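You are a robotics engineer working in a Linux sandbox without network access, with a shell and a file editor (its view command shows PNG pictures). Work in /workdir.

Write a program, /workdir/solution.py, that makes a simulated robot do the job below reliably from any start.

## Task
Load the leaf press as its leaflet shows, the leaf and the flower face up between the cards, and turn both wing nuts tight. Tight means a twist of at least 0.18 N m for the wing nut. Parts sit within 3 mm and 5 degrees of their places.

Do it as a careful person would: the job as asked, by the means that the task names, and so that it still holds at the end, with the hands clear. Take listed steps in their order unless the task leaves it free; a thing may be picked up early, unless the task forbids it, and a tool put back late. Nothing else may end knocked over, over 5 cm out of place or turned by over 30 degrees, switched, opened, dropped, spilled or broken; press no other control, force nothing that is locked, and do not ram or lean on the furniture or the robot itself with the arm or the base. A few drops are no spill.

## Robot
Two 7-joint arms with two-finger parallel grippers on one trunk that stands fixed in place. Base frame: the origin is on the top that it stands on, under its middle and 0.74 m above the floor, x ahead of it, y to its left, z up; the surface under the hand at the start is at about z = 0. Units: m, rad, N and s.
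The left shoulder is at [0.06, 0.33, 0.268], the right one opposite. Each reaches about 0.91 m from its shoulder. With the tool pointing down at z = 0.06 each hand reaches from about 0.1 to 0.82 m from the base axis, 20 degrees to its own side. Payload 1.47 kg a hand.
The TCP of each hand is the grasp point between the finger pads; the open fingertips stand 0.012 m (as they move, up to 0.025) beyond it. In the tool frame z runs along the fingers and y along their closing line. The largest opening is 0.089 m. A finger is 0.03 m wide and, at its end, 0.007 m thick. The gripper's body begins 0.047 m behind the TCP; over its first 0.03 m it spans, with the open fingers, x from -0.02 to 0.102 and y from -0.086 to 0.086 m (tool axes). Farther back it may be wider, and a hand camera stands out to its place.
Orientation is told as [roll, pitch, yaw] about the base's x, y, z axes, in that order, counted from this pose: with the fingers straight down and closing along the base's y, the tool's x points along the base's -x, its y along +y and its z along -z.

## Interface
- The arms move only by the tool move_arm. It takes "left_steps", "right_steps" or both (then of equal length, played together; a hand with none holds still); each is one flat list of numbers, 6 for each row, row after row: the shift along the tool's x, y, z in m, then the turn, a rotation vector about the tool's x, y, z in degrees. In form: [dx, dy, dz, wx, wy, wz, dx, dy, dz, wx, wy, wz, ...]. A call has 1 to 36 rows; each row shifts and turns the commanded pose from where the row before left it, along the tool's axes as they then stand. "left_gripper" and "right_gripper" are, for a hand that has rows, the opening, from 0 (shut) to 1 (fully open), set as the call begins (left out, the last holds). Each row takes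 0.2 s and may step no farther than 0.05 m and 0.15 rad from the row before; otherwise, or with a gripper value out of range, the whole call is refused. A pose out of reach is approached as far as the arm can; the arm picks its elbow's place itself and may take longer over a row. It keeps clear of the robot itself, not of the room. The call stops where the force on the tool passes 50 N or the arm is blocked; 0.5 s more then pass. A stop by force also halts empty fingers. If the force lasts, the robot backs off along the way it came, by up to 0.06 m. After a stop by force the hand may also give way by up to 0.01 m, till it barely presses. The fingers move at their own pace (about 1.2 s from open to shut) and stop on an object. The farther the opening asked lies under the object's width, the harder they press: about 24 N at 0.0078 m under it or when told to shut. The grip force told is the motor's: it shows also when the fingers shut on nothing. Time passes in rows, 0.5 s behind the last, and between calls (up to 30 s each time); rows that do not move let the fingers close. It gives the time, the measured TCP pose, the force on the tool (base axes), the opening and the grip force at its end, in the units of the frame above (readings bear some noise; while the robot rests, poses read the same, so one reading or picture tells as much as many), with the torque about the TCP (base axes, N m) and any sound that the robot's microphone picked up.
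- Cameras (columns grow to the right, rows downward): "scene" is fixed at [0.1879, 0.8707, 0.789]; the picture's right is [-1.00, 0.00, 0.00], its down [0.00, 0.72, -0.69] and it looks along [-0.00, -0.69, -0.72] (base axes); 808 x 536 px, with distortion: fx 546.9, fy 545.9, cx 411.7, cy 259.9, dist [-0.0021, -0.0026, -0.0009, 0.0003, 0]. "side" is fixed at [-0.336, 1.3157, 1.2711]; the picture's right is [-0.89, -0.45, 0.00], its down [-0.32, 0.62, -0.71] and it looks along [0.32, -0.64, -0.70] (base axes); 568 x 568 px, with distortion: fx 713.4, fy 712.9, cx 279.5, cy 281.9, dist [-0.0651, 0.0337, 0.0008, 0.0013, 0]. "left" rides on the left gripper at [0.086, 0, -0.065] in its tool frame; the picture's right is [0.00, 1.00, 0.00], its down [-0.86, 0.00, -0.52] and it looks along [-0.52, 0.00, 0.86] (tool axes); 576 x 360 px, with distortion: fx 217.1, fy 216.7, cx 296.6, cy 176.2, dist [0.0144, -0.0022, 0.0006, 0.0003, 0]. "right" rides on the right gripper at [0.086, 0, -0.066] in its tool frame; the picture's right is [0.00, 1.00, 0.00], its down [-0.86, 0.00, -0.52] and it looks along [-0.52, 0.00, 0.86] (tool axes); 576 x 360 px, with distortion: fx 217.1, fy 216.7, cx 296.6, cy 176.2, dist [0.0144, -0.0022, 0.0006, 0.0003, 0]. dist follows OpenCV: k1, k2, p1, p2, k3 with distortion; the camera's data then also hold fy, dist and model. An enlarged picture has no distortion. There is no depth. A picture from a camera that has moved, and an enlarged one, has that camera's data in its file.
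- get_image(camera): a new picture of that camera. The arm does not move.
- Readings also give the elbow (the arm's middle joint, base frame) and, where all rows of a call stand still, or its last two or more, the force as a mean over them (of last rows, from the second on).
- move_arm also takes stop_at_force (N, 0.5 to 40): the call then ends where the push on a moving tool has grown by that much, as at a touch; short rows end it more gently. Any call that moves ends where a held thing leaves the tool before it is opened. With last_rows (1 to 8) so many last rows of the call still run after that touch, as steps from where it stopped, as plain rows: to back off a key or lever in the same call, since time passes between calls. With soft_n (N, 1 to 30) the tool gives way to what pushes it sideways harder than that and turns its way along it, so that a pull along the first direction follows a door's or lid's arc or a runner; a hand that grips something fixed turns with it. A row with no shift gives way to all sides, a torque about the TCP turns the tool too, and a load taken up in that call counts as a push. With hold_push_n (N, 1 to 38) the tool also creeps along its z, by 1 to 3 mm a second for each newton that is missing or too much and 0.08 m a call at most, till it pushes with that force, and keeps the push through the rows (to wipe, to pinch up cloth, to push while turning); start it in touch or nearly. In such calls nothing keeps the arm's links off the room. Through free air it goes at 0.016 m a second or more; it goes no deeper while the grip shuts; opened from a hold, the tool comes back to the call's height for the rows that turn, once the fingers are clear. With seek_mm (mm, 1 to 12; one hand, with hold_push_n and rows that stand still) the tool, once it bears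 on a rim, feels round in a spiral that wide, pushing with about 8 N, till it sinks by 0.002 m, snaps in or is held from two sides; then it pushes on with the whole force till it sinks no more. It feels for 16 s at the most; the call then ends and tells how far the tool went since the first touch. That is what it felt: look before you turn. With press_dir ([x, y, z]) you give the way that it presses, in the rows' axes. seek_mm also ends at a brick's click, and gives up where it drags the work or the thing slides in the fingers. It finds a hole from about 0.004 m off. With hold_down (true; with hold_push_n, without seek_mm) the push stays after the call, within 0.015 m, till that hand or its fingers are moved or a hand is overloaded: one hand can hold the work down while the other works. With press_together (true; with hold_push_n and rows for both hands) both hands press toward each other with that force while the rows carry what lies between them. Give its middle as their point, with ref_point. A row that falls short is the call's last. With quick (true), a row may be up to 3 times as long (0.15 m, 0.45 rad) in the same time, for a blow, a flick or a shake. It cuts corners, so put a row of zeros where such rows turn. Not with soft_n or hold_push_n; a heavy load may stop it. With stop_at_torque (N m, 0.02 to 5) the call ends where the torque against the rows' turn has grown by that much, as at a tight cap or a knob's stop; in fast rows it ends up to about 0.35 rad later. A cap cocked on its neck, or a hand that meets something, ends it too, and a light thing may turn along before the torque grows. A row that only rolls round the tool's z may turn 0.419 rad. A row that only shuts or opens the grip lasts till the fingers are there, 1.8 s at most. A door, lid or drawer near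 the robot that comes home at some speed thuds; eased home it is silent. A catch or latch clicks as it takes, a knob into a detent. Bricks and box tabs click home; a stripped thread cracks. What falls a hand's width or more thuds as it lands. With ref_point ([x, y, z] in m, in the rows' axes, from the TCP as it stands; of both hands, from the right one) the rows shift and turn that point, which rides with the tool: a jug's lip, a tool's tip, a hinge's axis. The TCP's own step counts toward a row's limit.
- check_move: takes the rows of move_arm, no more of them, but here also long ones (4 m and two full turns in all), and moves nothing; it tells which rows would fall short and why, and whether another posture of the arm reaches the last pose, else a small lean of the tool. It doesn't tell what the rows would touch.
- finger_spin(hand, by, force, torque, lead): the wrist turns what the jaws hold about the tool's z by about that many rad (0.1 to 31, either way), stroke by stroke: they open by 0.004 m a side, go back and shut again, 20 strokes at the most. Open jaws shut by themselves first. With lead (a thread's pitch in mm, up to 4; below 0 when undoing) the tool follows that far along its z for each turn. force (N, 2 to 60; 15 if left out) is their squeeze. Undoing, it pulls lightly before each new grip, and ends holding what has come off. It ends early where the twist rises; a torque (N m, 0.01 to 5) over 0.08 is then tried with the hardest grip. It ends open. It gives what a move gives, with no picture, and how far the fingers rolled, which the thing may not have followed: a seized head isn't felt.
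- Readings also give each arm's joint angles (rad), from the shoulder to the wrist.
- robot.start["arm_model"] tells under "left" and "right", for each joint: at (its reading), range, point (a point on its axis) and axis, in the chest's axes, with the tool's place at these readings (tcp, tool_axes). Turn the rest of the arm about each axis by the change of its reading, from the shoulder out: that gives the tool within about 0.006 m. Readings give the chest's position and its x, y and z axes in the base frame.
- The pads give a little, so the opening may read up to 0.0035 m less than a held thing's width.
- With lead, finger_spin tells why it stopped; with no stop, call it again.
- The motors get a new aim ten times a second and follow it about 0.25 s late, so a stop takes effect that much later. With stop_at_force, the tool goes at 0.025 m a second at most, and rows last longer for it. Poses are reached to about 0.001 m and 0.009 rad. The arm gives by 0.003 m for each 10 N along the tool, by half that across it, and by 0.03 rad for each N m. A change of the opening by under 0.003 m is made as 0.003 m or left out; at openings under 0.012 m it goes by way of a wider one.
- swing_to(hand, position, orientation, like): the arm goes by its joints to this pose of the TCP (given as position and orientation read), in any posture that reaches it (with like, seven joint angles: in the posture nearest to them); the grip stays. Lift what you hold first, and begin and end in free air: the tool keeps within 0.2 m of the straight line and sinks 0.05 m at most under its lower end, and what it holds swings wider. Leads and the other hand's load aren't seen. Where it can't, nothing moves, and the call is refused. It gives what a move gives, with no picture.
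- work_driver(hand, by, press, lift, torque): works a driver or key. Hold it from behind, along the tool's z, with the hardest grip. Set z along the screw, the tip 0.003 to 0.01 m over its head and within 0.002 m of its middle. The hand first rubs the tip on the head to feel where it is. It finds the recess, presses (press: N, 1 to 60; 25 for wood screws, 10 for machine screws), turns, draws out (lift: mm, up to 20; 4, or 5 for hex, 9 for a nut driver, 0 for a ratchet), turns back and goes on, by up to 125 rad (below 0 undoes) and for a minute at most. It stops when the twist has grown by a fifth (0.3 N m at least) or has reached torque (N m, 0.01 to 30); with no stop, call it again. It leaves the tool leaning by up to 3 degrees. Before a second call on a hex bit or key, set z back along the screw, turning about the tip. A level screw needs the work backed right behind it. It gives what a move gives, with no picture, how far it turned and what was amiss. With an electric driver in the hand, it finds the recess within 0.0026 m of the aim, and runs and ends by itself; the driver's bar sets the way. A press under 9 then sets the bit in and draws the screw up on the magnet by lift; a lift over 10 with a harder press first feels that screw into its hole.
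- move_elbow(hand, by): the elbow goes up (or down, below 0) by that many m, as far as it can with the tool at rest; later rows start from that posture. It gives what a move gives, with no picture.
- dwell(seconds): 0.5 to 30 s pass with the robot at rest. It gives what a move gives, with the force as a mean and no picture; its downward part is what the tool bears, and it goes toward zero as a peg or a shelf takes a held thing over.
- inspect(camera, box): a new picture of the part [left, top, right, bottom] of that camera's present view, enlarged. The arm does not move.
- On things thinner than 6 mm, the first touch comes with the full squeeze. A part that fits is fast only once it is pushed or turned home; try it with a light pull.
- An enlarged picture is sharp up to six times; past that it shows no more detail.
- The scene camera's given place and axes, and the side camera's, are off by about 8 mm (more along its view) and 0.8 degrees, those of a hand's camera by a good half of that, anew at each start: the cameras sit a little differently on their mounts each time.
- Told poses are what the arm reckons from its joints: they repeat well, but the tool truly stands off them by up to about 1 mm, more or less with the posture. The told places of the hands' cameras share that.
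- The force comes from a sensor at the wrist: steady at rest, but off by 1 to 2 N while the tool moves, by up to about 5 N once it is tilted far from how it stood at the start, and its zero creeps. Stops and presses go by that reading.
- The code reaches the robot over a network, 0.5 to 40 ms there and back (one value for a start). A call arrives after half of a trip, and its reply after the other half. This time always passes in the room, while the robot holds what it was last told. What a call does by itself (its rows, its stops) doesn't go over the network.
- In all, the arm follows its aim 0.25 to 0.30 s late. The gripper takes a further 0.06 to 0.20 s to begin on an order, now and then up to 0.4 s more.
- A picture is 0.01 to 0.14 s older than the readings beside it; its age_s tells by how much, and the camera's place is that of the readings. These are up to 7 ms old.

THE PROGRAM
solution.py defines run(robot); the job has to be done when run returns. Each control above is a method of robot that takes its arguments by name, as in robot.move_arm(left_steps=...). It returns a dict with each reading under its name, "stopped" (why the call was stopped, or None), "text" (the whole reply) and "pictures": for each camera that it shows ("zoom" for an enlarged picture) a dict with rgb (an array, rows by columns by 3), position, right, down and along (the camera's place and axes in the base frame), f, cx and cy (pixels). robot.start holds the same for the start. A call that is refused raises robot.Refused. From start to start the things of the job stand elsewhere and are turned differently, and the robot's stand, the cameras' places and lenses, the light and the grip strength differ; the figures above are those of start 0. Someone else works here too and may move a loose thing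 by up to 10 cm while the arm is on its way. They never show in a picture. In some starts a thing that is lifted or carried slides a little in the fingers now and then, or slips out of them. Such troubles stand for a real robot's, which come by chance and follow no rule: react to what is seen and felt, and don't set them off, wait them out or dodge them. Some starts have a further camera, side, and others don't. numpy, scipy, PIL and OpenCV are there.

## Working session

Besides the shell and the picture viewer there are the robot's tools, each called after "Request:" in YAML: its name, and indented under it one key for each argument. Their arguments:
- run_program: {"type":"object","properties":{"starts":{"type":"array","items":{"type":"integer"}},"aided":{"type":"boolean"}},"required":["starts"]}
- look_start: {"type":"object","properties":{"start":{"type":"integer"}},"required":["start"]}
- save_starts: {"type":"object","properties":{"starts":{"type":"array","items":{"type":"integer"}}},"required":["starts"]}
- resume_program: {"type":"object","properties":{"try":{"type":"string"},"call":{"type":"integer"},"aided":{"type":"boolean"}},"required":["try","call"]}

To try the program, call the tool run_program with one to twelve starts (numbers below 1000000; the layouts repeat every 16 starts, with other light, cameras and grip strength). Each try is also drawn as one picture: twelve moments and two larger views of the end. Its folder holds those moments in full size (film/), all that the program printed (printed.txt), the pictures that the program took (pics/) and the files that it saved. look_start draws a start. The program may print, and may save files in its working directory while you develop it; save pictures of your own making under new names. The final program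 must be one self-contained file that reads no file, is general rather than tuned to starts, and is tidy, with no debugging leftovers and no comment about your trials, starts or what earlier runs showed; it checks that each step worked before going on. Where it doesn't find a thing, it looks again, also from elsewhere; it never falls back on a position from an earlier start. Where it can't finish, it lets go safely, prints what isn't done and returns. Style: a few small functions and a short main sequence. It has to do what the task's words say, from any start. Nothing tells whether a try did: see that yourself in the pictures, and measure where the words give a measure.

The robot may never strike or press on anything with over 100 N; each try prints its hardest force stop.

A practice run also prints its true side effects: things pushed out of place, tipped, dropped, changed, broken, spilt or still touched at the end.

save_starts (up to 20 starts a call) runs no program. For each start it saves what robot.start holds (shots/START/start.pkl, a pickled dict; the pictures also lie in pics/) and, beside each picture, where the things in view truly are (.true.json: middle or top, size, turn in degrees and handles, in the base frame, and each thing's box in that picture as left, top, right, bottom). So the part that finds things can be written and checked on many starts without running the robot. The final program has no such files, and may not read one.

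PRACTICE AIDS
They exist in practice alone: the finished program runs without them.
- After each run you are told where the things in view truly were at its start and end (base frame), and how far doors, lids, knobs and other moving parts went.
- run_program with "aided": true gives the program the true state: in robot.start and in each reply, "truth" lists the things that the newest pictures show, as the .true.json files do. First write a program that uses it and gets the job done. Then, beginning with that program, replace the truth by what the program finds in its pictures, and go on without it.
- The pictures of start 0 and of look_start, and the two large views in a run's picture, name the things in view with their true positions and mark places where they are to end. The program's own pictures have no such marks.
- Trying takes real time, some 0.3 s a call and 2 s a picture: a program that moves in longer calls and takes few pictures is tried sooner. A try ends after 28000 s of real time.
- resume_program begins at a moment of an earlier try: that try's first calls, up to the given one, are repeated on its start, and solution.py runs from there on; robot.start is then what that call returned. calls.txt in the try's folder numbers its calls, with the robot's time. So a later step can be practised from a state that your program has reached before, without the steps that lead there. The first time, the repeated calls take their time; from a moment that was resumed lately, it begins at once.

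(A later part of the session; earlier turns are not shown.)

```bash
cd /workdir && cat dev/src/c_arm.py dev/src/d_job.py
```

```text
# ---------------------------------------------------------------- arms

class Arm:
    """One arm with its hand camera. It keeps track of the commanded pose, so that goals can be given as poses."""

    def __init__(self, robot, side):
        self.robot, self.side, self.state = robot, side, robot.start
        self.sign = 1 if side == "left" else -1
        self.foot = np.array(robot.start["arm_model"][side]["point"][0][:2])
        self.lens = robot.start["pictures"][side]
        self.aim = self.pose()
        self.mount = inv(self.aim) @ camera_pose(self.lens)
        self.lane_span = (-0.6, 0.6)
        self.calibrated = self.parked = False
        self.table_tone = None
        self.taken_from, self.idle_moment = None, 0.0

    def read(self, name):
        return self.state[f"{self.side}_{name}"]

    def pose(self):
        turn = Rotation.from_euler("xyz", self.read("orientation")).as_rotvec()
        return rigid(self.read("position"), turn) @ np.diag([-1.0, 1, -1, 1])

    def bearing(self, point):
        return np.arctan2(point[1] - self.foot[1], point[0] - self.foot[0])

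    def radius(self, pose):
        return norm(pose[:2, 3] - self.foot)

    def twist(self, pose):
        """About how far the wrist is turned from the middle of its range at this pose."""
        q = split(pose)
        return wrap(q[3] - self.bearing(q))

    def unwound(self, pose, twist=0.0):
        """The pose as from split, with the azimuth counted the way the wrist turns."""
        q = split(pose)
        q[3] = self.bearing(q) + twist + wrap(self.twist(pose) - twist)
        return q

    def here(self):
        return self.unwound(self.aim, self.sign * self.read("joint angles")[6])

    def rows(self, poses):
        steps = [inv(a) @ b for a, b in zip([self.aim] + poses, poses)]
        return [float(value) for step in steps
                for value in (*step[:3, 3], *Rotation.from_matrix(step[:3, :3]).as_rotvec(degrees=True))]

    def error(self, pose):
        error = split(pose) - split(self.pose())
        error[3] = wrap(error[3])
        return error

    def resync(self, slack=1.0):
        """Bring the tracked pose within the arm's accuracy of the measured one."""
        limit = slack * np.array([0.00055] * 3 + [0.006] * 3)
        self.aim = join(split(self.pose()) + np.clip(self.error(self.aim), -limit, limit))

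    def follow(self, poses, **options):
        """Move along the poses. True if a stop asked for in the options ended the move early."""
        self.parked = False
        for first in range(0, len(poses), 36):
            part = poses[first:first + 36]
            self.state = self.robot.move_arm(**{f"{self.side}_steps": self.rows(part)}, **options)
            self.aim = part[-1]
            self.resync()
            stopped = self.state["stopped"] or ""
            note(self, options)
            if "asked" in stopped:
                return True
            if stopped or "out of reach" in self.state["text"]:
                raise Mishap(f"the {self.side} arm stopped short: {stopped or 'out of reach'}")
        return False

    def go(self, goal):
        self.follow(between([self.here(), self.unwound(goal)], 0.035, 0.13) + [goal] * 2)

    def settle(self, goal):
        """Go to the goal as exactly as the arm can."""
        for _ in range(4):
            self.go(goal)
            error = abs(self.error(goal))
            if error[:3].max() < 0.0006 and error[3] < 0.005:
                break
            self.resync(0.6)

    def feel(self, shift, force=5.0, step=0.0015):
        """Shift the hand slowly, stopping at a touch. Gives the distance that is left."""
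        start, goal = self.here(), rigid(shift) @ self.aim
        touched = self.follow(between([start, start + (*shift, 0, 0, 0)], step, 0.1), stop_at_force=force)
        return max(self.error(goal)[:3] @ shift / norm(shift), 0.0) if touched else 0.0

    def rise(self, by):
        self.go(flat(0, 0, by) @ self.aim)

    def yielding(self):
        """The commanded pose, shifted to give way to the sideways force."""
        return flat(*0.00012 * np.array(self.read("contact_force")[:2]), 0) @ self.aim

    def ease(self):
        """Take the push off what the hand bears on."""
        for _ in range(4):
            push = self.read("contact_force")[2]
            if push > 3.5:
                self.follow([flat(0, 0, 0.00028 * (push - 2)) @ self.yielding()] * 3)

    def grip(self, opening):
        self.idle_moment = self.read("moment")[2]
        self.follow([self.aim], **{f"{self.side}_gripper": float(min(opening / FULL_OPENING, 1))})

    def holds(self):
        return self.read("gripper_force") > 4 and self.read("grip_width") > 0.0008

    def route(self, goal, height):
        """Waypoints to the goal at a safe height; long ways and wide turns lead along the lane."""
        start, end = self.here(), self.unwound(goal)
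        up, over = start.copy(), end.copy()
        up[2], over[2] = max(start[2], min(height, LOOK_HEIGHT)), max(end[2], height)
        if norm((end - start)[:2]) < 0.1 and norm((end - start)[3:]) < 0.45:
            return [start, up, over, end]
        level = np.r_[up[:4], end[4:] * (norm(end[4:]) < 0.6)]
        lane = [np.r_[LANE_X, np.clip(q[1], *self.lane_span), q[2:4], level[4:]] for q in (up, over)]
        for q in lane:
            q[3] = np.clip(q[3], self.bearing(q) - 2.7, self.bearing(q) + 2.7)
        return [start, up, level, *lane, over, end]

    def reaches(self, goal):
        poses = between(self.route(goal, LOOK_HEIGHT), 0.15, 0.6)[-36:] or [goal]
        try:
            return "fall short" not in self.robot.check_move(**{f"{self.side}_steps": self.rows(poses)})["text"]
        except self.robot.Refused:
            return False

    def travel(self, goal, height=LOOK_HEIGHT):
        self.follow(between(self.route(goal, height)[:-1], 0.035, 0.13))
        if abs(self.read("joint angles")[2]) > 0.35 and self.aim[2, 3] > 0.12 and not self.holds():
            self.straighten()
        self.go(goal)

    def straighten(self):
        """Bring the elbow back over the line from the arm's column to the hand."""
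        joints, q = self.read("joint angles"), self.here()
        like = [-self.sign * self.bearing(q), 0, 0, joints[3], 0, joints[5], self.sign * (q[3] - self.bearing(q))]
        try:
            self.state = self.robot.swing_to(hand=self.side, position=self.read("position"),
                                             orientation=self.read("orientation"), like=[float(a) for a in like])
        except self.robot.Refused:
            return
        self.aim = self.pose()

    def retreat(self):
        """Lift the hand clear and bring it to the lane, from wherever it was stopped."""
        with suppress(Mishap):
            self.rise(max(LOOK_HEIGHT - self.aim[2, 3], 0))
        if self.aim[2, 3] > 0.1:
            self.go(flat(LANE_X - self.aim[0, 3], 0, 0) @ self.aim)

    def park(self):
        if not self.parked:
            self.travel(hand(0.285, self.sign * 0.72, SURVEY_HEIGHT + 0.02, self.sign), SURVEY_HEIGHT)
            self.parked = True

    def look(self, pose=None, size=None):
        """The camera's whole view, or an enlarged one of a rectangle of this size about a pose."""
        frame = np.array(self.lens["rgb"].shape[1::-1])
        box = np.r_[0, 0, frame]
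        if pose is not None:
            corners = np.array(list(product((-0.5, 0.5), (-0.5, 0.5), (0,)))) * (*size, 0)
            seen = apply(inv(self.pose() @ self.mount) @ pose, corners)
            pixels = self.lens["f"] * seen[:, :2] / seen[:, 2:] + (self.lens["cx"], self.lens["cy"])
            half = frame / 2 * np.clip((np.ptp(pixels, axis=0) / frame).max(), 1 / 6, 1)
            middle = np.clip((pixels.min(0) + pixels.max(0)) / 2, half, frame - half)
            box = np.r_[middle - half, middle + half]
        reply = self.robot.inspect(camera=self.side, box=[int(value) for value in box])
        return keep(View(reply["pictures"]["zoom"], self), reply)
# ---------------------------------------------------------------- the workplace

class Bench:
    """The arms and what is known of the things on the table."""

    def __init__(self, robot):
        self.arms = [Arm(robot, "left"), Arm(robot, "right")]
        self.things = []  # what lies about loose
        self.slots = []  # where layers lay on their rests
        self.press = self.leaflets = None
        self.stack = []
        self.tight = []  # the ends of the press (1, -1) whose nuts are done
        self.in_doubt = False  # whether the layer last taken may have reached the press
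        self.tried = Counter()
        self.surveys = 0

    @property
    def stack_top(self):
        return SIZE["base"][2] + sum(SIZE[kind][2] for kind in self.stack)

    @property
    def rails(self):
        return [Thing("rail", slot @ flat(x, 0, 0)) for slot in self.slots for x in (RAIL_X, -RAIL_X)]

    def stud(self, end):
        return apply(self.press.pose, (end * STUD_X, 0, STUD_TOP - SIZE["base"][2]))

    def place_stud(self, end, point):
        """Move the press's pose so that a stud stands at the point. It pivots about a nut that is tight."""
        way = end * (point - self.stud(-end)) if -end in self.tight else self.press.pose[:3, 0]
        self.press.pose = flat(*point[:2], SIZE["base"][2], np.arctan2(way[1], way[0])) @ flat(-end * STUD_X, 0, 0)

    def loose(self, kind):
        """The things of a kind that are not yet part of the press."""
        if kind == "nut":
            def fitted(pose):
                return pose[2, 3] > 0.03 and any(apart(pose, flat(*self.stud(end))) < 0.03 for end in self.tight)
        else:
            def fitted(pose):
                return self.stack[-1:] == [kind] and apart(pose, self.press.pose) < 0.03
        return [thing for thing in self.things if thing.kind == kind and not fitted(thing.pose)]

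    def slot_of(self, slab):
        """The slot of the rests on which the thing lies squarely, if any."""
        return next((slot for slot in self.slots if slab.kind != "nut" and apart(slot, slab.pose) < 0.012
                     and abs(slot[:3, 0] @ slab.pose[:3, 0]) > 0.99), None)

    def use(self, arm):
        for other in self.arms:
            if other is not arm:
                other.park()

    def blocks(self, skip):
        """The top face and the size of all that is known to stand on the table, but for one thing."""
        blocks = [(flat(*nut_middle(thing.pose) + (0, 0, 0.01)), NUT_BLOCK) if thing.kind == "nut"
                  else (thing.pose, SIZE[thing.kind]) for thing in self.things + self.rails if thing is not skip]
        if skip is not self.press:
            blocks += [(self.press.pose, SIZE["base"])]
            blocks += [(flat(0, 0, self.stack_top - SIZE["base"][2]) @ self.press.pose, SIZE[kind]) for kind in self.stack[-1:]]
            blocks += [(flat(*self.stud(end) + (0, 0, 0.01)), NUT_BLOCK) if end in self.tight
                       else (flat(*self.stud(end)), STUD_BLOCK) for end in (1, -1)]
        return blocks

    def clearances(self, points, skip):
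        """For each block and point, how far the point lies beside the block and how far above it."""
        poses, sizes = zip(*[(inv(pose), size[:2]) for pose, size in self.blocks(skip)])
        local = np.array([apply(pose, points) for pose in poses])
        return (abs(local[..., :2]) - np.array(sizes)[:, None] / 2).max(2), local[..., 2]

    def leeway(self, points):
        """How far the points stay in front of the leaflets, which lean back."""
        beside = abs(points[:, 1:2] - self.leaflets[:, 1]) < 0.03
        return (np.where(beside, self.leaflets[:, 0], 1).min(1) + 0.5 * points[:, 2] - points[:, 0]).min()

    def gaps(self, points, skip=None):
        """How far the points stay from the leaflets and from each known thing."""
        return np.r_[self.leeway(points), np.maximum(*self.clearances(points, skip)).min(1)]

    def clash(self, points, skip):
        """By how much the points would have to rise to clear the table and what stands on it."""
        beside, above = self.clearances(points, skip)
        return -above[beside < 0.0025].min(initial=points[:, 2].min())

    def crowding(self, pose, opening, skip=None):
        """A cost for how near the hand comes to other things at this pose."""
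        gaps = self.gaps(apply(pose, hand_points(opening)), skip)
        return 0.5 * np.maximum(0.018 - gaps, 0).sum() + 4.5 * np.maximum(-gaps, 0).sum()

    def choose(self, options, purpose):
        """Of (cost, poses, plan) take the cheapest whose poses one arm reaches, and clear the way for that arm.
        Choices that were made before for the same purpose count as dearer."""
        ranked = []
        for (cost, poses, plan), arm in product(options, self.arms):
            twists, radii = [abs(arm.twist(pose)) for pose in poses], np.array([arm.radius(pose) for pose in poses])
            if cost < np.inf and max(twists) < 2.85 and radii.max() < 0.71:
                key = (purpose, *np.round(split(poses[0]) / (0.03, 0.03, 1, 0.7, 0.2, 0.2)))
                cost += 0.002 * max(twists) + 0.02 * abs(radii - 0.42).max() + 0.002 * arm.parked
                cost += 0.1 * max(0.25 - min(norm(pose[:2, 3] - arm.foot * (1, -1)) for pose in poses), 0)
                cost += 0.004 * self.tried[key] ** 2 + 0.001 * self.tried[purpose, arm.side]
                ranked.append((cost, key, arm, poses, plan))
        checked = {}

        def reached(arm, pose):
            if (arm, pose.tobytes()) not in checked:
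                self.use(arm)
                checked[arm, pose.tobytes()] = self.leeway(apply(pose, hand_points(0.05))) > -0.01 and arm.reaches(pose)
            return checked[arm, pose.tobytes()]

        for _, key, arm, poses, plan in sorted(ranked, key=lambda item: item[0]):
            if all(reached(arm, pose) for pose in poses):
                self.use(arm)
                self.tried.update([key, (purpose, arm.side)])
                log('choose',purpose,arm.side,_,split(poses[0]),len(checked))
                return arm, plan
        raise Mishap(f"no hand reaches to {purpose}")


def survey(bench):
    """Look over the table from high up, each time from other places, and list what lies there."""
    x, shift, lean = ((0.36, 0, 0.17), (0.4, 0.09, 0.22), (0.31, -0.07, 0.17))[bench.surveys % 3]
    bench.surveys += 1
    views = []
    for arm in bench.arms:
        bench.use(arm)
        for y in (0.05, 0.3, 0.55):
            arm.travel(hand(x, arm.sign * y + shift, SURVEY_HEIGHT - 0.02, 0, lean), SURVEY_HEIGHT - 0.02)
            arm.grip(FULL_OPENING)
            views.append(arm.look())
        arm.table_tone = table_tone(views[-3:])
    for arm in bench.arms:
        if not arm.calibrated:
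            calibrate(bench, arm, find_slabs(views, "card", (0.017,), 0.75))
    find_press(bench, views)
    if not bench.slots:
        bench.leaflets = find_leaflets(views)
    list_things(bench, views)
< truncated lines 313-491 >
...return goal @ flat(0, 0, -0.11)


def sight_slab(bench, arm, slab, goal):
    """Measure the slab's pose from above the goal and from a little to the side of that."""
    arm.travel(lookout(goal))
    arm.grip(FULL_OPENING)
    views = [arm.look(slab.pose, SLAB_VIEW)]
    asides = [flat(*side * 0.06 * goal[:2, 1], 0) @ lookout(goal) for side in (1, -1)]
    for aside in sorted(asides, key=lambda pose: abs(pose[1, 3] - bench.press.pose[1, 3])):
        if arm.radius(aside) > 0.2 and arm.reaches(aside):
            arm.go(aside)
            views.append(arm.look(slab.pose, SLAB_VIEW))
            break
    pose = fit_lying(views, slab)
    if pose is None:
        raise Mishap(f"the {slab.kind} is not where it was")
    slab.pose = pose


def take_slab(bench, arm, slab, grasp):
    """Look at the slab from close by, take it and lift it, away from a column that it may lie beside."""
    for _ in range(3):
        before = slab.pose
        sight_slab(bench, arm, slab, before @ grasp)
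        if apart(before, slab.pose) < 0.015:
            break
    arm.go(lookout(slab.pose @ grasp))
    take(arm, slab.pose @ grasp, span(slab.kind, grasp), GRIP_DEPTH - 0.0015, probe=0.002)
    outline = apply(slab.pose, slab_outline(slab.kind))
    off_column = min((point[:2] - other.foot for point in outline for other in bench.arms), key=norm)
    arm.go(flat(*off_column * max(COLUMN_BERTH / norm(off_column) - 1, 0), 0.01) @ arm.aim)
    arm.rise(0.01 if slab is bench.press else max(0.05 - outline[:, 2].min(), 0.01))


def shift_slab(bench, slab, places):
    """Move a slab to the best of (cost, pose) that can be reached, taking it wherever the fingers find room."""
    opening = SIZE[slab.kind][1] + 0.012
    options = [(cost + place_cost + bench.crowding(place @ level, opening, slab),
                [slab.pose @ grasp, lookout(slab.pose @ grasp), place @ level], (grasp, place, level))
               for cost, grasp, level in slab_grasps(bench, slab, slab.pose) for place_cost, place in places]
    arm, (grasp, place, level) = bench.choose(options, f"shift the {slab.kind}")
    log('grasp',grasp[0,3],np.degrees(np.arcsin(grasp[2,1])))
    take_slab(bench, arm, slab, grasp)
    put_down(arm, place @ level)
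    slab.pose = place


# ---------------------------------------------------------------- the press

def cramped(bench, pose):
    """By how much a press at this pose stands too near to the arms' columns or the trunk for the hands to work."""
    studs = apply(pose, [(STUD_X, 0, 0), (-STUD_X, 0, 0)])[:, :2]
    return max(0.16 - norm(studs, axis=1).min(),
               *[max(0.225 - arm.radius(pose), 0.2 - norm(studs - arm.foot, axis=1).min()) for arm in bench.arms], 0)


def make_room(bench):
    """Move the base a little if it stands where the hands cannot work on it."""
    if cramped(bench, bench.press.pose) < 0.02:
        return True
    places = []
    for dx, dy, turn in product(np.arange(-0.02, 0.11, 0.01), np.arange(-0.08, 0.09, 0.01), np.linspace(-0.42, 0.42, 7)):
        pose = flat(dx, dy, 0) @ bench.press.pose @ flat(0, 0, 0, turn)
        if cramped(bench, pose) < 0.018:
            gaps = bench.gaps(apply(pose, slab_outline("base")), bench.press)
            if gaps.min() > 0.012:
                places.append((cramped(bench, pose) + np.maximum(0.035 - gaps, 0).sum() + 0.01 * abs(turn)
                               + 0.2 * np.hypot(dx, dy) + 0.05 * (np.hypot(dx, dy) > 0.043), pose))
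    if not places:
        return True
    places = sorted(places, key=lambda item: item[0])[:3]
    log('room',[(c,p[:2,3],yaw_of(p)) for c,p in places])
    shift_slab(bench, bench.press, places)
    bench.press.pose = facing(bench.press.pose, (1, 0, 0))
    return True


def sight_stud(bench, arm, end, reach):
    """Look at a stud's tip from where the hand stands, and move the press's pose to match."""
    stud = flat(*bench.stud(end))
    tip = find_disc(arm.look(stud, [2 * reach + 0.008] * 2), stud, STUD_TIP_RADIUS, reach)
    if tip is None:
        raise Mishap("the stud is not where it was")
    bench.place_stud(end, tip)


def sight_press(bench, arm, azimuth):
    """Measure the press's pose by the stud under the camera and the base's long edges. Gives the view."""
    press = bench.press
    arm.travel(hand(*press.pose[:2, 3], LOOK_HEIGHT - 0.02, azimuth))
    arm.grip(FULL_OPENING)
    view = arm.look(press.pose, SLAB_VIEW)
    end = 1 if arm.aim[:3, 0] @ press.pose[:3, 0] > 0 else -1
    sight_stud(bench, arm, end, 0.016)

    def about_stud(yaw):
        return flat(*bench.stud(end)[:2], SIZE["base"][2], yaw) @ flat(-end * STUD_X, 0, 0)

    match, pose = best([fit_slab([view], about_stud(yaw), SIZE["base"], (0, 1, 0, 0, 0, 1), (0.0015, 0.0015))
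                        for yaw in yaw_of(press.pose) + np.linspace(-0.07, 0.07, 15)])
    press.pose = about_stud(yaw_of(pose))
    log('press',match,press.pose[:2,3],np.degrees(yaw_of(press.pose)),(inv(pose)@press.pose)[1,3]*1e3)
    if match < 0.35:
        raise Mishap("the base's edges are not clear")
    return view


def seat_of(bench, kind):
    """The pose of the next layer once it lies in the press."""
    return flat(0, 0, bench.stack_top + SIZE[kind][2] - SIZE["base"][2]) @ bench.press.pose


def layer_is_in(bench, kind, turns=(0, PI)):
    """Whether the layer lies on top of the stack, with a stud through it at the end that the camera is over."""
    over = [(0, [bench.press.pose @ hand(0, 0, LOOK_HEIGHT - SIZE["base"][2], turn)], turn) for turn in turns]
    arm, turn = bench.choose(over, f"check layer {len(bench.stack) + 1}")
    view = sight_press(bench, arm, yaw_of(bench.press.pose) + turn)
    seat, xs = seat_of(bench, kind), np.linspace(-0.07, 0.07, 29)
    match, pose = fit_slab([view], seat, SIZE[kind], (1, 1, 1, 0, 0, 1), (0.002, 0.0015), bright=False)
    outside, inside = [tones(view.patch(pose, xs, (-y, y))) for y in SIZE[kind][1] / 2 + np.array([0.0015, -0.0015])]
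    stands_out = np.mean(abs(np.nanmedian(outside - inside, 0)) @ (1, 2)) > 0.125
    log('check',classify(view,seat,0.8).kind,match,np.mean(abs(np.nanmedian(outside - inside, 0)) @ (1, 2)),(inv(seat)@pose)[:3,3]*1e3)
    return (is_kind(classify(view, seat, 0.8), kind) and (stands_out or bool(bench.stack))
            and match > 0.4 and norm(pose[:3, 3] - seat[:3, 3]) < 0.008)


def pose_in_hand(arm, kind, guess):
    """The pose of the held layer in the tool frame, from its long edges and the hole under the camera."""
    end = np.sign(guess[0, 0])
    view = arm.look(arm.pose() @ guess @ flat(end * 0.06, 0, 0), (0.1, 0.08))
    match, pose = best([fit_slab([view], view.tool @ guess, (0.26, *SIZE[kind][1:]), (0, 1, 1, 0, 1, 1), reaches, False)
                        for reaches in ((0.002, 0.002), (0.008, 0.004, 0.002))])
    hole = find_disc(view, pose @ flat(end * STUD_X, 0, 0), HOLE_RADIUS, 0.015, hole=True)
    log('in hand',match,(inv(guess)@inv(view.tool)@pose)[:3,3]*1e3,Rotation.from_matrix((inv(guess)@inv(view.tool)@pose)[:3,:3]).as_rotvec()*1e3)
    if match < 0.5 or hole is None or abs(pose[2, 0]) > 0.08:
        raise Mishap(f"the {kind} does not sit right in the fingers")
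    return inv(view.tool) @ pose @ flat(apply(inv(pose), hole)[0] - end * STUD_X, 0, 0)


def thread_layer(bench, arm, kind, seat, held):
    """Lower the held layer over the studs until it or the fingertips meet the stack, and let go."""
    drop = STUD_TOP + 0.008 - bench.stack_top
    hover = flat(0, 0, drop) @ seat
    carry(arm, hover @ inv(held))
    for _ in range(2):
        held = pose_in_hand(arm, kind, held)
        arm.settle(hover @ inv(held))
        height = arm.feel((0, 0, -drop - 0.004), 4) - 0.004
        log('lowered',height,arm.read('contact_force'),arm.read('moment'))
        if -0.004 < height < 0.009:
            release(arm)
            return
        arm.go(hover @ inv(held))
    raise Mishap(f"the {kind} does not go over the studs")


def prospect(bench, slab, shift):
    """A cost for shifting a slab: for what it would run into, and for the best grasp that it would leave."""
    outline = apply(slab.pose, slab_outline(slab.kind))
    blocked = max(bench.clash(outline + share * shift, slab) for share in (0, 0.5, 1)) - bench.clash(outline, slab)
    if shift @ slab.pose[:3, 2] > 0.25 * norm(shift):
        return 4 * blocked + 0.04
    return 4 * blocked + min([cost for cost, *_ in slab_grasps(bench, slab, rigid(shift) @ slab.pose)] + [0.1])


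def nudges(bench, slab):
    """(cost, poses, plan) for shifting a slab with the shut fingers: pushing at an edge, or drawing it by its face."""
    half = np.array(SIZE[slab.kind]) / 2
    for (axis, distance), sign in product(((0, 0.03), (0, 0.055), (1, 0.022), (1, 0.045)), (1, -1)):
        way = flat(0, 0, 0, yaw_of(slab.pose))[:3, axis] * sign
        slope = way @ slab.pose[:3, 2]
        if slope < -0.15 or slope > 0.5 and distance > 0.03:
            continue
        cost = 0.035 + 0.1 * distance + prospect(bench, slab, distance * way)
        stand_off = (0.021, 0.013)[axis]
        for aside, turn in product((None, 0, 0.5, -0.5), (0, PI)):
            point = np.zeros(3)
            if aside is not None:
                point[axis], point[1 - axis] = -sign * half[axis], aside * half[1 - axis]
            contact = hand(*apply(slab.pose, point) + (0, 0, fingertip(0)), yaw_of(slab.pose) + turn)
            path = [rigid(along * way) @ contact for along in np.linspace(0, distance, 4)]
            if aside is None:
                if slope < 0.2:
                    yield cost + 0.015, [path[0], lookout(path[0]), path[-1]], (draw_slab, slab, path[0], distance * way)
                continue
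            path = [rigid(-stand_off * way) @ contact] + [rigid((0.006 - stand_off) * way) @ pose for pose in path]
            depth = min(-max(bench.clash(apply(pose, hand_points(0)), slab) for pose in path) - 0.0007, 0.012)
            if depth > 0.002:
                start, end = flat(0, 0, -depth) @ path[0], flat(0, 0, -depth) @ path[-1]
                yield (cost + 0.1 * abs(point[1 - axis]) + 3 * max(0.005 - depth, 0), [start, lookout(start), end],
                       (push_slab, slab, start, end[:3, 3] - start[:3, 3]))


def touch_down(arm, goal):
    """Bring the shut fingers down at the goal, to a little below it at most. Gives how far above it they touch."""
    arm.travel(lookout(goal))
    arm.grip(0)
    arm.go(flat(0, 0, 0.04) @ goal)
    return arm.feel((0, 0, -0.044), 3) - 0.004


def push_slab(bench, arm, slab, start, shift):
    height = touch_down(arm, start)
    if height > 0.004:
        raise Mishap("the fingers came down on something")
    arm.rise(max(-height - 0.001, 0) + 0.001)
    left = arm.feel(shift, 8, 0.003)
    log('pushed',height,left,shift)
    arm.go(rigid(-0.3 * shift) @ arm.aim)
    arm.rise(0.07)
    slab.pose = rigid(0.8 * shift) @ slab.pose


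def draw_slab(bench, arm, slab, start, shift):
    if touch_down(arm, start) < -0.0035:
        raise Mishap(f"the fingers did not meet the {slab.kind}")
    arm.follow([rigid(share * shift) @ arm.aim for share in np.linspace(0, 1, 30)], hold_push_n=5)
    log('drawn',shift,arm.read('contact_force'))
    arm.rise(0.07)
    slab.pose = rigid(0.8 * shift) @ slab.pose


def restage(bench, arm, slab):
    """Lay a slab on a free slot of the rests, where it can be taken by its middle."""
    free = [flat(0, 0, SIZE[slab.kind][2]) @ slot for slot in bench.slots if apart(slot, slab.pose) > 0.01]
    places = [(max(0.26 - min(other.radius(slot) for other in bench.arms), 0) / 5, slot @ flat(0, 0, 0, turn))
              for slot in free for turn in (0, PI) if bench.clash(apply(slot, slab_outline(slab.kind)), slab) < 0.001]
    shift_slab(bench, slab, places)


def load_slab(bench, arm, slab, grasp, turn):
    """Take the slab by its middle and lower it over the studs."""
    sight_press(bench, arm, split(seat_of(bench, slab.kind) @ flat(0, 0, 0, turn) @ grasp)[3])
    take_slab(bench, arm, slab, grasp)
    bench.things.remove(slab)
    bench.in_doubt = True
    thread_layer(bench, arm, slab.kind, seat_of(bench, slab.kind) @ flat(0, 0, 0, turn), inv(arm.taken_from) @ slab.pose)
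    if not layer_is_in(bench, slab.kind):
        raise Mishap(f"the {slab.kind} does not lie in the press")
    bench.stack.append(slab.kind)
    bench.in_doubt = False


def loadings(bench, slab):
    """(cost, poses, plan) for taking a slab to the press, or else to a better place first."""
    hides_press = any(covers(bench.press, flat(*point), 0) for point in apply(slab.pose, slab_outline(slab.kind)))
    free_slot = len([thing for thing in bench.things if bench.slot_of(thing) is not None]) < len(bench.slots)
    for cost, grasp, _ in slab_grasps(bench, slab, slab.pose):
        poses = [slab.pose @ grasp, lookout(slab.pose @ grasp)]
        if is_plain(grasp) and not hides_press and slab.kind == ORDER[len(bench.stack)]:
            for turn, extra in ((0, 0), (PI, 0.06 * (slab.kind in ("leaf", "flower")))):
                goal = seat_of(bench, slab.kind) @ flat(0, 0, 0, turn) @ grasp
                yield cost + extra, poses + [goal, lookout(goal)], (load_slab, slab, grasp, turn)
        elif free_slot:
            yield cost + (0.005 if bench.slot_of(slab) is None else 0.02), poses, (restage, slab)


def has_landed(bench, kind):
    """Whether a layer that was last seen in the fingers has come to lie in the press, over both studs."""
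    try:
        return all(layer_is_in(bench, kind, (turn,)) for turn in (0, PI))
    except Mishap:
        if all(bench.slot_of(slab) is not None for slab in bench.loose(kind)):
            raise
        return False


def add_layer(bench, kind):
    """Work toward the next layer lying in the press. One that lies astray comes before those on the rests,
    and if none is to be seen, whatever else lies astray is cleared away."""
    count = len(bench.stack)
    landed, bench.in_doubt = bench.in_doubt and has_landed(bench, kind), False
    if landed:
        bench.things = [thing for thing in bench.things if thing.kind != kind or apart(thing.pose, bench.press.pose) > 0.02]
        bench.stack.append(kind)
        return True
    slabs, options = bench.loose(kind), []
    strays = [slab for slab in slabs or bench.things if bench.slot_of(slab) is None and slab.kind in (kind, *ORDER[:-1])]
    for slab in strays[:1]:
        goals = [hand(*slab.pose[:2, 3], 0.035, yaw_of(slab.pose) + turn) for turn in (0, PI)]
        arm, goal = bench.choose([(0, [lookout(goal)], goal) for goal in goals], f"look at the {slab.kind}")
        sight_slab(bench, arm, slab, goal)
        options += nudges(bench, slab)
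    options += [option for slab in strays[:1] or slabs for option in loadings(bench, slab)]
    if not options:
        raise Mishap(f"no {kind} was seen where it can be taken")
    arm, (action, *details) = bench.choose(options, f"take layer {count + 1}")
    log('action',action.__name__)
    action(bench, arm, *details)
    return len(bench.stack) > count
```

```bash
cd /workdir && cat dev/src/e_nuts.py dev/src/f_main.py dev/src/z_debug.py; cat dev/mk.sh dev/ed.py dev/t21.py dev/t30.py dev/t32.py
```

```text
# ---------------------------------------------------------------- the wing nuts

def overlook(point, azimuth):
    """Where the hand stands for its camera to look almost straight down on a point."""
    return hand(point[0], point[1], max(point[2] + 0.06, 0.1), azimuth) @ flat(-0.068, 0, 0)


def look_down(bench, point, purpose, azimuths=np.arange(8) * PI / 4):
    """Bring a hand's camera over the point."""
    goals = [overlook(point, azimuth) for azimuth in azimuths]
    arm, goal = bench.choose([(bench.crowding(goal, 0.04), [goal], goal) for goal in goals], purpose)
    arm.travel(goal)
    return arm


def sight_nut(bench, arm, nut):
    """Measure a nut's pose from where the hand stands. If it is not there, strike it off the list and say so."""
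    place = nut_middle(nut.pose)
    on_rail = any(covers(rail, flat(*place), 0.005) for rail in bench.rails)
    levels = (bench.stack_top,) if place[2] > 0.035 else (0, REST_TOP) if on_rail else (0,)
    pose = fit_nut(arm.look(flat(*place), (0.08, 0.08)), place, levels)
    if pose is None:
        bench.things = [thing for thing in bench.things if thing is not nut]
        return False
    nut.pose = pose
    return True


def search_by_press(bench):
    """Look straight down at the press's sides and ends, where it may hide a nut from the survey."""
    corners = apply(bench.press.pose, [(0.1, 0.05, 0.08), (-0.1, -0.05, 0.08)])
    views = [look_down(bench, corner, "look beside the press").look() for corner in corners]
    bench.things += [nut for nut in find_nuts(views, bench.press, bench.stack_top) if apart(nut.pose, bench.press.pose) < 0.16]


def nearest_nut(bench):
    """The loose nut that is nearest to the press, measured from close by."""
    for searching in (False, True):
        if searching:
            search_by_press(bench)
        for nut in sorted(bench.loose("nut"), key=lambda nut: apart(nut.pose, bench.press.pose)):
            if sight_nut(bench, look_down(bench, nut_middle(nut.pose), "look at a nut"), nut) and nut in bench.loose("nut"):
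                return nut
    raise Mishap("no wing nut was seen")


def is_upright(pose):
    return pose[2, 2] > 0.5


def wing_grasp(azimuth):
    """The hand's pose, in an upright nut's frame, with its fingers on the faces of the wings."""
    return hand(0, 0, HUB_HEIGHT + 0.0015 + fingertip(0.014), azimuth)


def tip_grasp(pose):
    """The hand's pose, in a lying nut's frame, with its camera on the wings' side and the far corners of
    its fingers on their tips."""
    wings = np.arctan2(pose[1, 2], pose[0, 2])
    return inv(pose) @ flat(*nut_middle(pose), wings) @ hand(0.0155, 0, fingertip(NUT_SPAN) - 0.0055)


def approach(bench, nut, grasp, opening):
    """(cost, poses) for taking a nut like this; the cost is endless if the fingers find no room."""
    goal = nut.pose @ grasp
    blocked = bench.clash(apply(goal, hand_points(opening)), nut) > 0.0005
    return np.inf if blocked else bench.crowding(goal, opening, nut), [goal, overlook(nut_middle(nut.pose), split(goal)[3])]


def take_nut(bench, arm, nut, grasp, width, **manner):
    """Look at the nut once more with the hand turned as it will take it, and take it."""
    before = nut.pose
    arm.travel(overlook(nut_middle(before), split(before @ grasp)[3]))
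    if not sight_nut(bench, arm, nut) or before[:3, 2] @ nut.pose[:3, 2] < 0.9:
        raise Mishap("the nut does not lie as it did")
    nut.pose = facing(nut.pose, before[:3, 0])
    take(arm, nut.pose @ grasp, width, 0.003, **manner)
    arm.rise(0.03)


def on_board(bench, pose):
    """A nut's pose, shifted so that it rests on the middle of the top board."""
    low = apply(pose, np.vstack(nut_pieces()))[:, 2].min()
    return flat(*(bench.press.pose[:3, 3] - nut_middle(pose))[:2], bench.stack_top - low - 0.001) @ pose


def move_nut(bench, arm, nut, grasp, width, slack, place):
    take_nut(bench, arm, nut, grasp, width, margin=0.011, probe=0.003, slack=slack, graze=True)
    put_down(arm, place @ grasp)
    nut.pose = place


def tippings(bench, nut):
    """(cost, poses, plan) for taking a lying nut by its wing tips and tipping it on the top board:
    onto its hub, or only as far as level if it leans on its wings."""
    grasp, droops = tip_grasp(nut.pose), nut.pose[2, 2] < -0.25
    cost, poses = approach(bench, nut, grasp, NUT_SPAN + 0.011)
    for azimuth in np.arange(12) * PI / 6:
        place = on_board(bench, hand(0, 0, 0, azimuth, NUT_DROOP if droops else 1.1) @ inv(grasp))
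        later = place @ tip_grasp(place) if droops else flat(0, 0, 0.04) @ place @ grasp
        yield (cost + bench.crowding(place @ grasp, NUT_SPAN, nut), poses + [place @ grasp, later],
               (move_nut, grasp, NUT_SPAN, 0.004, place))


def shiftings(bench, nut):
    """(cost, poses, plan) for taking a nut wherever the fingers find room, and laying it as it lies on the
    top board, turned so that it can be taken well."""
    points = apply(nut.pose, np.vstack(nut_pieces()))
    azimuths = np.r_[yaw_of(nut.pose) + np.arange(4) * PI / 2, yaw_of(bench.press.pose) + np.arange(12) * PI / 6]
    places = [on_board(bench, flat(0, 0, 0, turn) @ nut.pose) for turn in np.arange(8) * PI / 4]
    for azimuth, aside in product(azimuths, (0, 0.006, -0.006, 0.011, -0.011)):
        frame = flat(*nut_middle(nut.pose)[:2], points[:, 2].min(), azimuth)
        across = apply(inv(frame), points)[:, 1]
        width = np.ptp(across)
        grasp = inv(nut.pose) @ frame @ hand(aside, across.min() + width / 2, 0.0015 + fingertip(width))
        cost, poses = approach(bench, nut, grasp, width + 0.011)
        cost += 0.04 + abs(aside) + 0.01 * abs(np.sin(2 * (azimuth - yaw_of(nut.pose))))
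        for place in places:
            next_grasp = wing_grasp(0) if is_upright(place) else tip_grasp(place)
            yield (cost + 0.01 * (1 - place[0, 2]), poses + [place @ grasp, place @ next_grasp],
                   (move_nut, grasp, width, 0.012, place))


def strokes(bench, end):
    """(cost, poses, azimuth) for the half turns that a hand may make over a stud, each beginning at its azimuth."""
    for azimuth in np.arange(16) * PI / 8:
        poses = [flat(*bench.stud(end)[:2], bench.stack_top) @ wing_grasp(azimuth - turn) for turn in np.linspace(0, PI, 7)]
        yield sum(bench.crowding(pose, 0.044, bench.press) for pose in poses), poses, azimuth


def startings(bench, nut, end):
    """(cost, poses, plan) for taking an upright nut to the stud at this end of the press."""
    for turn, (stroke_cost, stroke, azimuth) in product((0, PI), strokes(bench, end)):
        cost, poses = approach(bench, nut, wing_grasp(turn), 0.01)
        yield (cost + stroke_cost, poses + [overlook(bench.stud(end), azimuth - PI / 2), *stroke],
               (fit_on, wing_grasp(turn), end, azimuth))


def fit_on(bench, arm, nut, grasp, end, azimuth):
    """Take an upright nut, set it on the tip of a stud and screw it down."""
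    take_nut(bench, arm, nut, grasp, WING_THICKNESS, margin=0.007)
    held = inv(arm.taken_from) @ nut.pose
    log('held',held[:3,3]*1e3)
    carry(arm, overlook(bench.stud(end), azimuth - PI / 2))
    sight_stud(bench, arm, end, 0.024)
    above = hand(*bench.stud(end), azimuth) @ flat(-held[0, 3], 0, -held[2, 3] - 0.004)
    arm.go(flat(0, 0, 0.01) @ above)
    arm.settle(above)
    weight = arm.read("contact_force")[2]
    arm.feel((0, 0, -0.009), 3, 0.001)
    for _ in range(2):
        arm.follow([arm.yielding()] * 5, hold_push_n=9)
    sunk = above[2, 3] - arm.pose()[2, 3] - 0.004
    log('sunk',sunk,arm.read('contact_force'),TRUTH(arm))
    if not 0.0017 < sunk < 0.0055 and not catches(arm, weight):
        raise Mishap("the nut does not sit on the stud")
    arm.taken_from = None
    bench.things.remove(nut)
    screw_down(bench, arm, end, azimuth, [])


def catches(arm, weight):
    """Whether the held nut, given a quarter turn, holds on to the stud under a light pull."""
    arm.follow([arm.aim @ flat(0, 0, 0, angle) for angle in np.linspace(0, PI / 2, 12)], hold_push_n=9, stop_at_torque=0.09)
    arm.ease()
    arm.rise(0.004)
    caught = arm.read("contact_force")[2] < weight - 1.2
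    log('catch',weight,arm.read('contact_force'))
    arm.rise(-0.004 if caught else 0.01)
    return caught


def sits_on(bench, end):
    """Find the stud at this end of the press anew. Gives the pose of the nut that sits on it, if there is one."""
    nut = Thing("nut", flat(*bench.stud(end)[:2], bench.stack_top))
    arm = look_down(bench, bench.stud(end), "look at a stud")
    if not sight_nut(bench, arm, nut):
        sight_stud(bench, arm, end, 0.04)
        return None
    with suppress(Mishap):
        sight_stud(bench, arm, end, 0.04)
    return nut.pose if apart(nut.pose, flat(*bench.stud(end))) < 0.009 and is_upright(nut.pose) else None


def screw_on(bench, end, pose):
    """Take hold of a nut that already sits on its stud, and screw it down."""
    bench.place_stud(end, pose[:3, 3])
    arm, azimuth = bench.choose(strokes(bench, end), "take a nut on its stud")
    goal = flat(*bench.stud(end)[:2], bench.stack_top) @ wing_grasp(azimuth - (azimuth - yaw_of(pose)) % PI)
    arm.travel(lookout(goal))
    take(arm, goal, WING_THICKNESS, 0.009, 0.007)
    arm.taken_from = None
    screw_down(bench, arm, end, azimuth, [0.0])


def half_turn(arm, azimuth, twists):
    """Turn the held nut until the hand stands half a turn from the azimuth; True as soon as the nut is tight.
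    Once it bites, the steps get short, their twists are listed, and a firmer push keeps the loose press still."""
    def remaining():
        return wrap(split(arm.pose())[3] - azimuth + PI / 2) + PI / 2

    while remaining() > 0.03:
        if twists and arm.read("contact_force")[2] < 20:
            for push in (17, 25, 25):
                arm.follow([arm.yielding()] * 4, hold_push_n=push)
        step = min(remaining(), 0.08 if twists else 0.4)
        arm.follow([arm.yielding() @ flat(0, 0, 0, step * share) for share in (1 / 3, 2 / 3, 1, 1, 1)],
                   hold_push_n=25 if twists else 13)
        twist = arm.read("moment")[2] - arm.idle_moment
        if twists or twist > 0.08:
            twists.append(twist)
            log('  step',remaining(),twist,arm.read('contact_force'),TRUTH(arm))
        if len(twists) > 2 and np.mean(twists[-3:]) > (TIGHT_TWIST if len(twists) < 16 else LEAST_TWIST):
            return True
        if len(twists) > 3 and max(twists[-4:]) < 0.06:
            twists.clear()
        if len(twists) > 22:
            raise Mishap("the nut does not get tight")
    return False


def screw_down(bench, arm, end, azimuth, twists):
    """Turn the held nut down in half turns from the azimuth until it is tight on the top board."""
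    for _ in range(MOST_STROKES):
        before = arm.pose()[:2, 3]
        tight = half_turn(arm, azimuth, twists)
        log('stroke',split(arm.pose())[:4],arm.read('contact_force'),arm.read('moment')[2],arm.idle_moment,TRUTH(arm))
        if not arm.holds():
            raise Mishap("the fingers lost the nut")
        arm.ease()
        after = arm.pose()[:3, 3]
        bench.place_stud(end, after)
        if tight:
            release(arm)
            if after[2] - wing_grasp(0)[2, 3] > bench.stack_top + 0.0025:
                raise Mishap("the nut jams above the board")
            bench.tight.append(end)
            return
        start = hand(*(before + after[:2]) / 2, after[2], azimuth)
        arm.grip(0.044)
        arm.follow([start @ flat(0, 0, 0, angle) for angle in np.linspace(PI, 0, 9)])
        arm.settle(start)
        arm.grip(0)
    raise Mishap("the nut does not run down the thread")


def add_nut(bench, end):
    """Work toward a nut sitting tight on the stud at this end of the press."""
    pose = sits_on(bench, end)
    if pose is not None:
        screw_on(bench, end, pose)
        return True
    nut = nearest_nut(bench)
    options = [*shiftings(bench, nut), *(startings(bench, nut, end) if is_upright(nut.pose) else tippings(bench, nut))]
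    arm, (action, *details) = bench.choose(options, f"take nut {len(bench.tight) + 1}")
    log('action',action.__name__,*details[1:-1])
    action(bench, arm, nut, *details)
    return end in bench.tight


def first_look(bench):
    for arm in bench.arms:
        arm.park()
    survey(bench)
    return True


def clear_hands(bench):
    let_go(bench)
    for arm in bench.arms:
        arm.park()
    return True


def run(robot):
    bench = Bench(robot)
    try:
        persist(bench, "finding the parts", first_look)
        persist(bench, "making room", make_room)
        for number, kind in enumerate(ORDER, 1):
            persist(bench, f"layer {number} ({kind})", add_layer, kind)
        for number, end in enumerate((1, -1), 1):
            persist(bench, f"wing nut {number}", add_nut, end)
    except Unfinished as step:
        print(f"Not done: {step} and all after it.")
    with suppress(Mishap, robot.Refused):
        clear_hands(bench)


import pickle, os
np.set_printoptions(precision=4,suppress=True,linewidth=200)
VIEWS=[]
def fmt(a):
    if isinstance(a,(float,np.floating)): return '%.4g'%a
    if isinstance(a,(list,tuple)): return '['+' '.join(fmt(x) for x in a)+']'
    return str(a)
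def log(*a):
    with open('log.txt','a') as f: f.write(' '.join(fmt(x) for x in a)+'\n')
def note(arm,options):
    r=arm.state; ex=[l[:200] for l in r['text'].split('\n') if not l.startswith(('t:','left_','right_','chest','stopped','head pan','stops so far')) and 'joints allow' not in l]
    if r['stopped'] or ex or arm.read('elbow')[2]<0.33: log(' *',r['t'],arm.side,split(arm.pose()),arm.read('contact_force'),'elb',arm.read('elbow')[2],(r['stopped'] or '')[:130],ex)
def VERSUS(views,pose):
    c=apply(pose,(0,0,-0.002)); near=[t for v in views for t in getattr(v,'truth',[]) if t['size'][0] in (0.2,0.21) and norm(np.array(t['centre'][:2])-c[:2])<0.03]
    if not near: return ''
    t=min(near,key=lambda t:norm(np.array(t['centre'])-c)); d=(apply(pose,(0,0,-t['size'][2]/2))-t['centre'])*1e3
    return 'err(%.0f %.0f %.0f) tilt %d'%(*d,t['tilt'])
def keep(v,reply):
    v.truth=reply.get('truth',[])
    VIEWS.append(dict(rgb=v.rgb.astype(np.uint8),f=v.focal,c=v.centre,tool=v.tool,mount=v.arm.mount,side=v.arm.side,tone=v.arm.table_tone,t=v.arm.state['t'],truth=v.truth)); log('pic',len(VIEWS)-1); pickle.dump(VIEWS[-1],open('v%03d.pkl'%(len(VIEWS)-1),'wb')); return v
def checkpoint(bench):
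    t=max(a.state['t'] for a in bench.arms)
    d={k:v for k,v in bench.__dict__.items() if k not in('arms','things','press')}; d['things']=[(t_.kind,t_.pose) for t_ in bench.things]; d['press']=bench.press.pose
    d['arms']=[{k:v for k,v in a.__dict__.items() if k not in('robot','state')} for a in bench.arms]
    pickle.dump(d,open('cp_%d_%d.pkl'%(len(bench.stack),len(bench.tight)),'wb'))
def restore(robot,path):
    d=pickle.load(open(path,'rb')); b=Bench.__new__(Bench); b.__dict__.update(d); b.things=[Thing(*t) for t in d['things']]; b.press=Thing('base',d['press']); b.arms=[]
    for s in d['arms']:
        a=Arm.__new__(Arm); a.__dict__.update(s); a.robot=robot; a.state=robot.dwell(seconds=0.5); a.resync(); b.arms.append(a)
    return b
def TRUTH(arm):
    p=arm.pose()[:2,3]
    return [(t['centre'][:2], t['yaw']) for t in arm.state.get('truth',[]) if t['name'] == 'press base' or t['name']=='wing nut' and norm(p-t['centre'][:2])<0.03]
#!/bin/bash
cd /workdir/dev/src; cat a_base.py b_vision.py c_arm.py d_job.py $(ls e_nuts.py 2>/dev/null) ${1:-f_main.py} z_debug.py > /workdir/solution.py; python -m pyflakes /workdir/solution.py 2>/dev/null; python -c "import ast;ast.parse(open('/workdir/solution.py').read())"
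def sub(p, old, new):
    s=open(p).read(); assert s.count(old)==1, (p, old[:60], s.count(old)); open(p,'w').write(s.replace(old,new))
def between(p, a, b, new):
    s=open(p).read(); i=s.index(a); j=s.index(b,i) if b else len(s); open(p,'w').write(s[:i]+new+s[j:])
A,B,C,D,N,F,Z=[f'/workdir/dev/src/{n}.py' for n in ('a_base','b_vision','c_arm','d_job','e_nuts','f_main','z_debug')]
from off import *
import time,re
def surveys(name):
    L=open(rundir(name)+'/log.txt').read().split('\n'); pics=[]; first=True
    for l in L:
        if l.startswith('pic'): pics.append(int(l.split()[1]))
        if l.startswith('survey'):
            yield (pics[:6] if first else pics[-6:]); first=False
if __name__=='__main__':
  for name in sys.argv[1:]:
    cp=pickle.load(open(rundir(name)+'/cp_0_0.pkl','rb')); M={a['side']:a['mount'] for a in cp['arms']}
    for ids in list(surveys(name))[:4]:
        views=[V(name,i) for i in ids]; t=time.time()
        for v in views: v.arm.mount=M[v.arm.side]
        sl=find_slabs(views,"card",(0.017,0.045),0.58)
        print(name,ids[0],' '.join('%s %.2f(%d,%d,%d)'%(s.kind,s.score,*s.pose[:2,3]*1e3,np.degrees(yaw_of(s.pose))) for s in sl))
from off import *
import time
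def fake(path):
    d=pickle.load(open(path,'rb')); b=Bench.__new__(Bench); b.__dict__.update(d); b.things=[Thing(*t) for t in d['things']]; b.press=Thing('base',d['press']); b.arms=[]
    b.tried=Counter()
    for s in d['arms']:
        a=Arm.__new__(Arm); a.__dict__.update(s); a.reaches=lambda p:True; a.park=lambda:None; b.arms.append(a)
    return b
if __name__=='__main__':
  for r,i,pl in (('042_start88',86,(0.288,-0.043,0.007)),('042_start89',80,(0.342,0.068,0.007)),('042_start91',114,(0.252,-0.121,0.007)),('042_start92',74,(0.28,-0.136,0.007)),('042_start92',82,(0.354,-0.297,0.007)),('042_start92',84,(0.192,-0.146,0.052)),('042_start92',100,(0.18,-0.13,0.052)),('042_start89',71,(0.405,0.07,0.007))):
    b=fake(rundir(r)+'/cp_6_0.pkl'); nut=Thing('nut',fit_nut(V(r,i),np.array(pl),(0,) if pl[2]<0.03 else (0.045,))); b.things=[nut]
    t=time.time(); options=[*shiftings(b,nut),*(startings(b,nut,1) if is_upright(nut.pose) else tippings(b,nut))]
    arm,(action,*d)=b.choose(options,'x'); print('   ',action.__name__,d[1:3],len(options),sum(o[0]<np.inf for o in options),d[-1][:3,2:].T.ravel() if action is move_nut else '',round(time.time()-t,1))
from off import *
QUIET[0]=True
from t21 import surveys
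for d in sorted(glob.glob('/workdir/runs/0[34][0-4]_start*')):
    r=d.split('/')[-1]
    try: cp=pickle.load(open(d+'/cp_0_0.pkl','rb'))
    except: continue
    M={a['side']:a['mount'] for a in cp['arms']}
    S=list(surveys(r)); 
    for ids in S[:1]+(S[1:5] if r>'041' else []):
        views=[V(r,i) for i in ids]
        for v in views: v.arm.mount=M[v.arm.side]
        T={(round(t['centre'][0],2),round(t['centre'][1],2)) for v in views for t in v.truth if t['name']=='wing nut'}
        F=[Thing(*t) for t in cp['things'] if t[0]=='flower'] if ids is S[0] else []
        res=sorted((round(n.pose[0,3],2),round(n.pose[1,3],2)) for n in find_nuts(views,Thing('base',cp['press']),0.045) if abs(n.pose[1,3]-cp['press'][1,3])<0.33 and not any(covers(f,n.pose,0) for f in F))
        if len(res)!=2: print(r,ids[0],np.array(res).tolist(),T)
```

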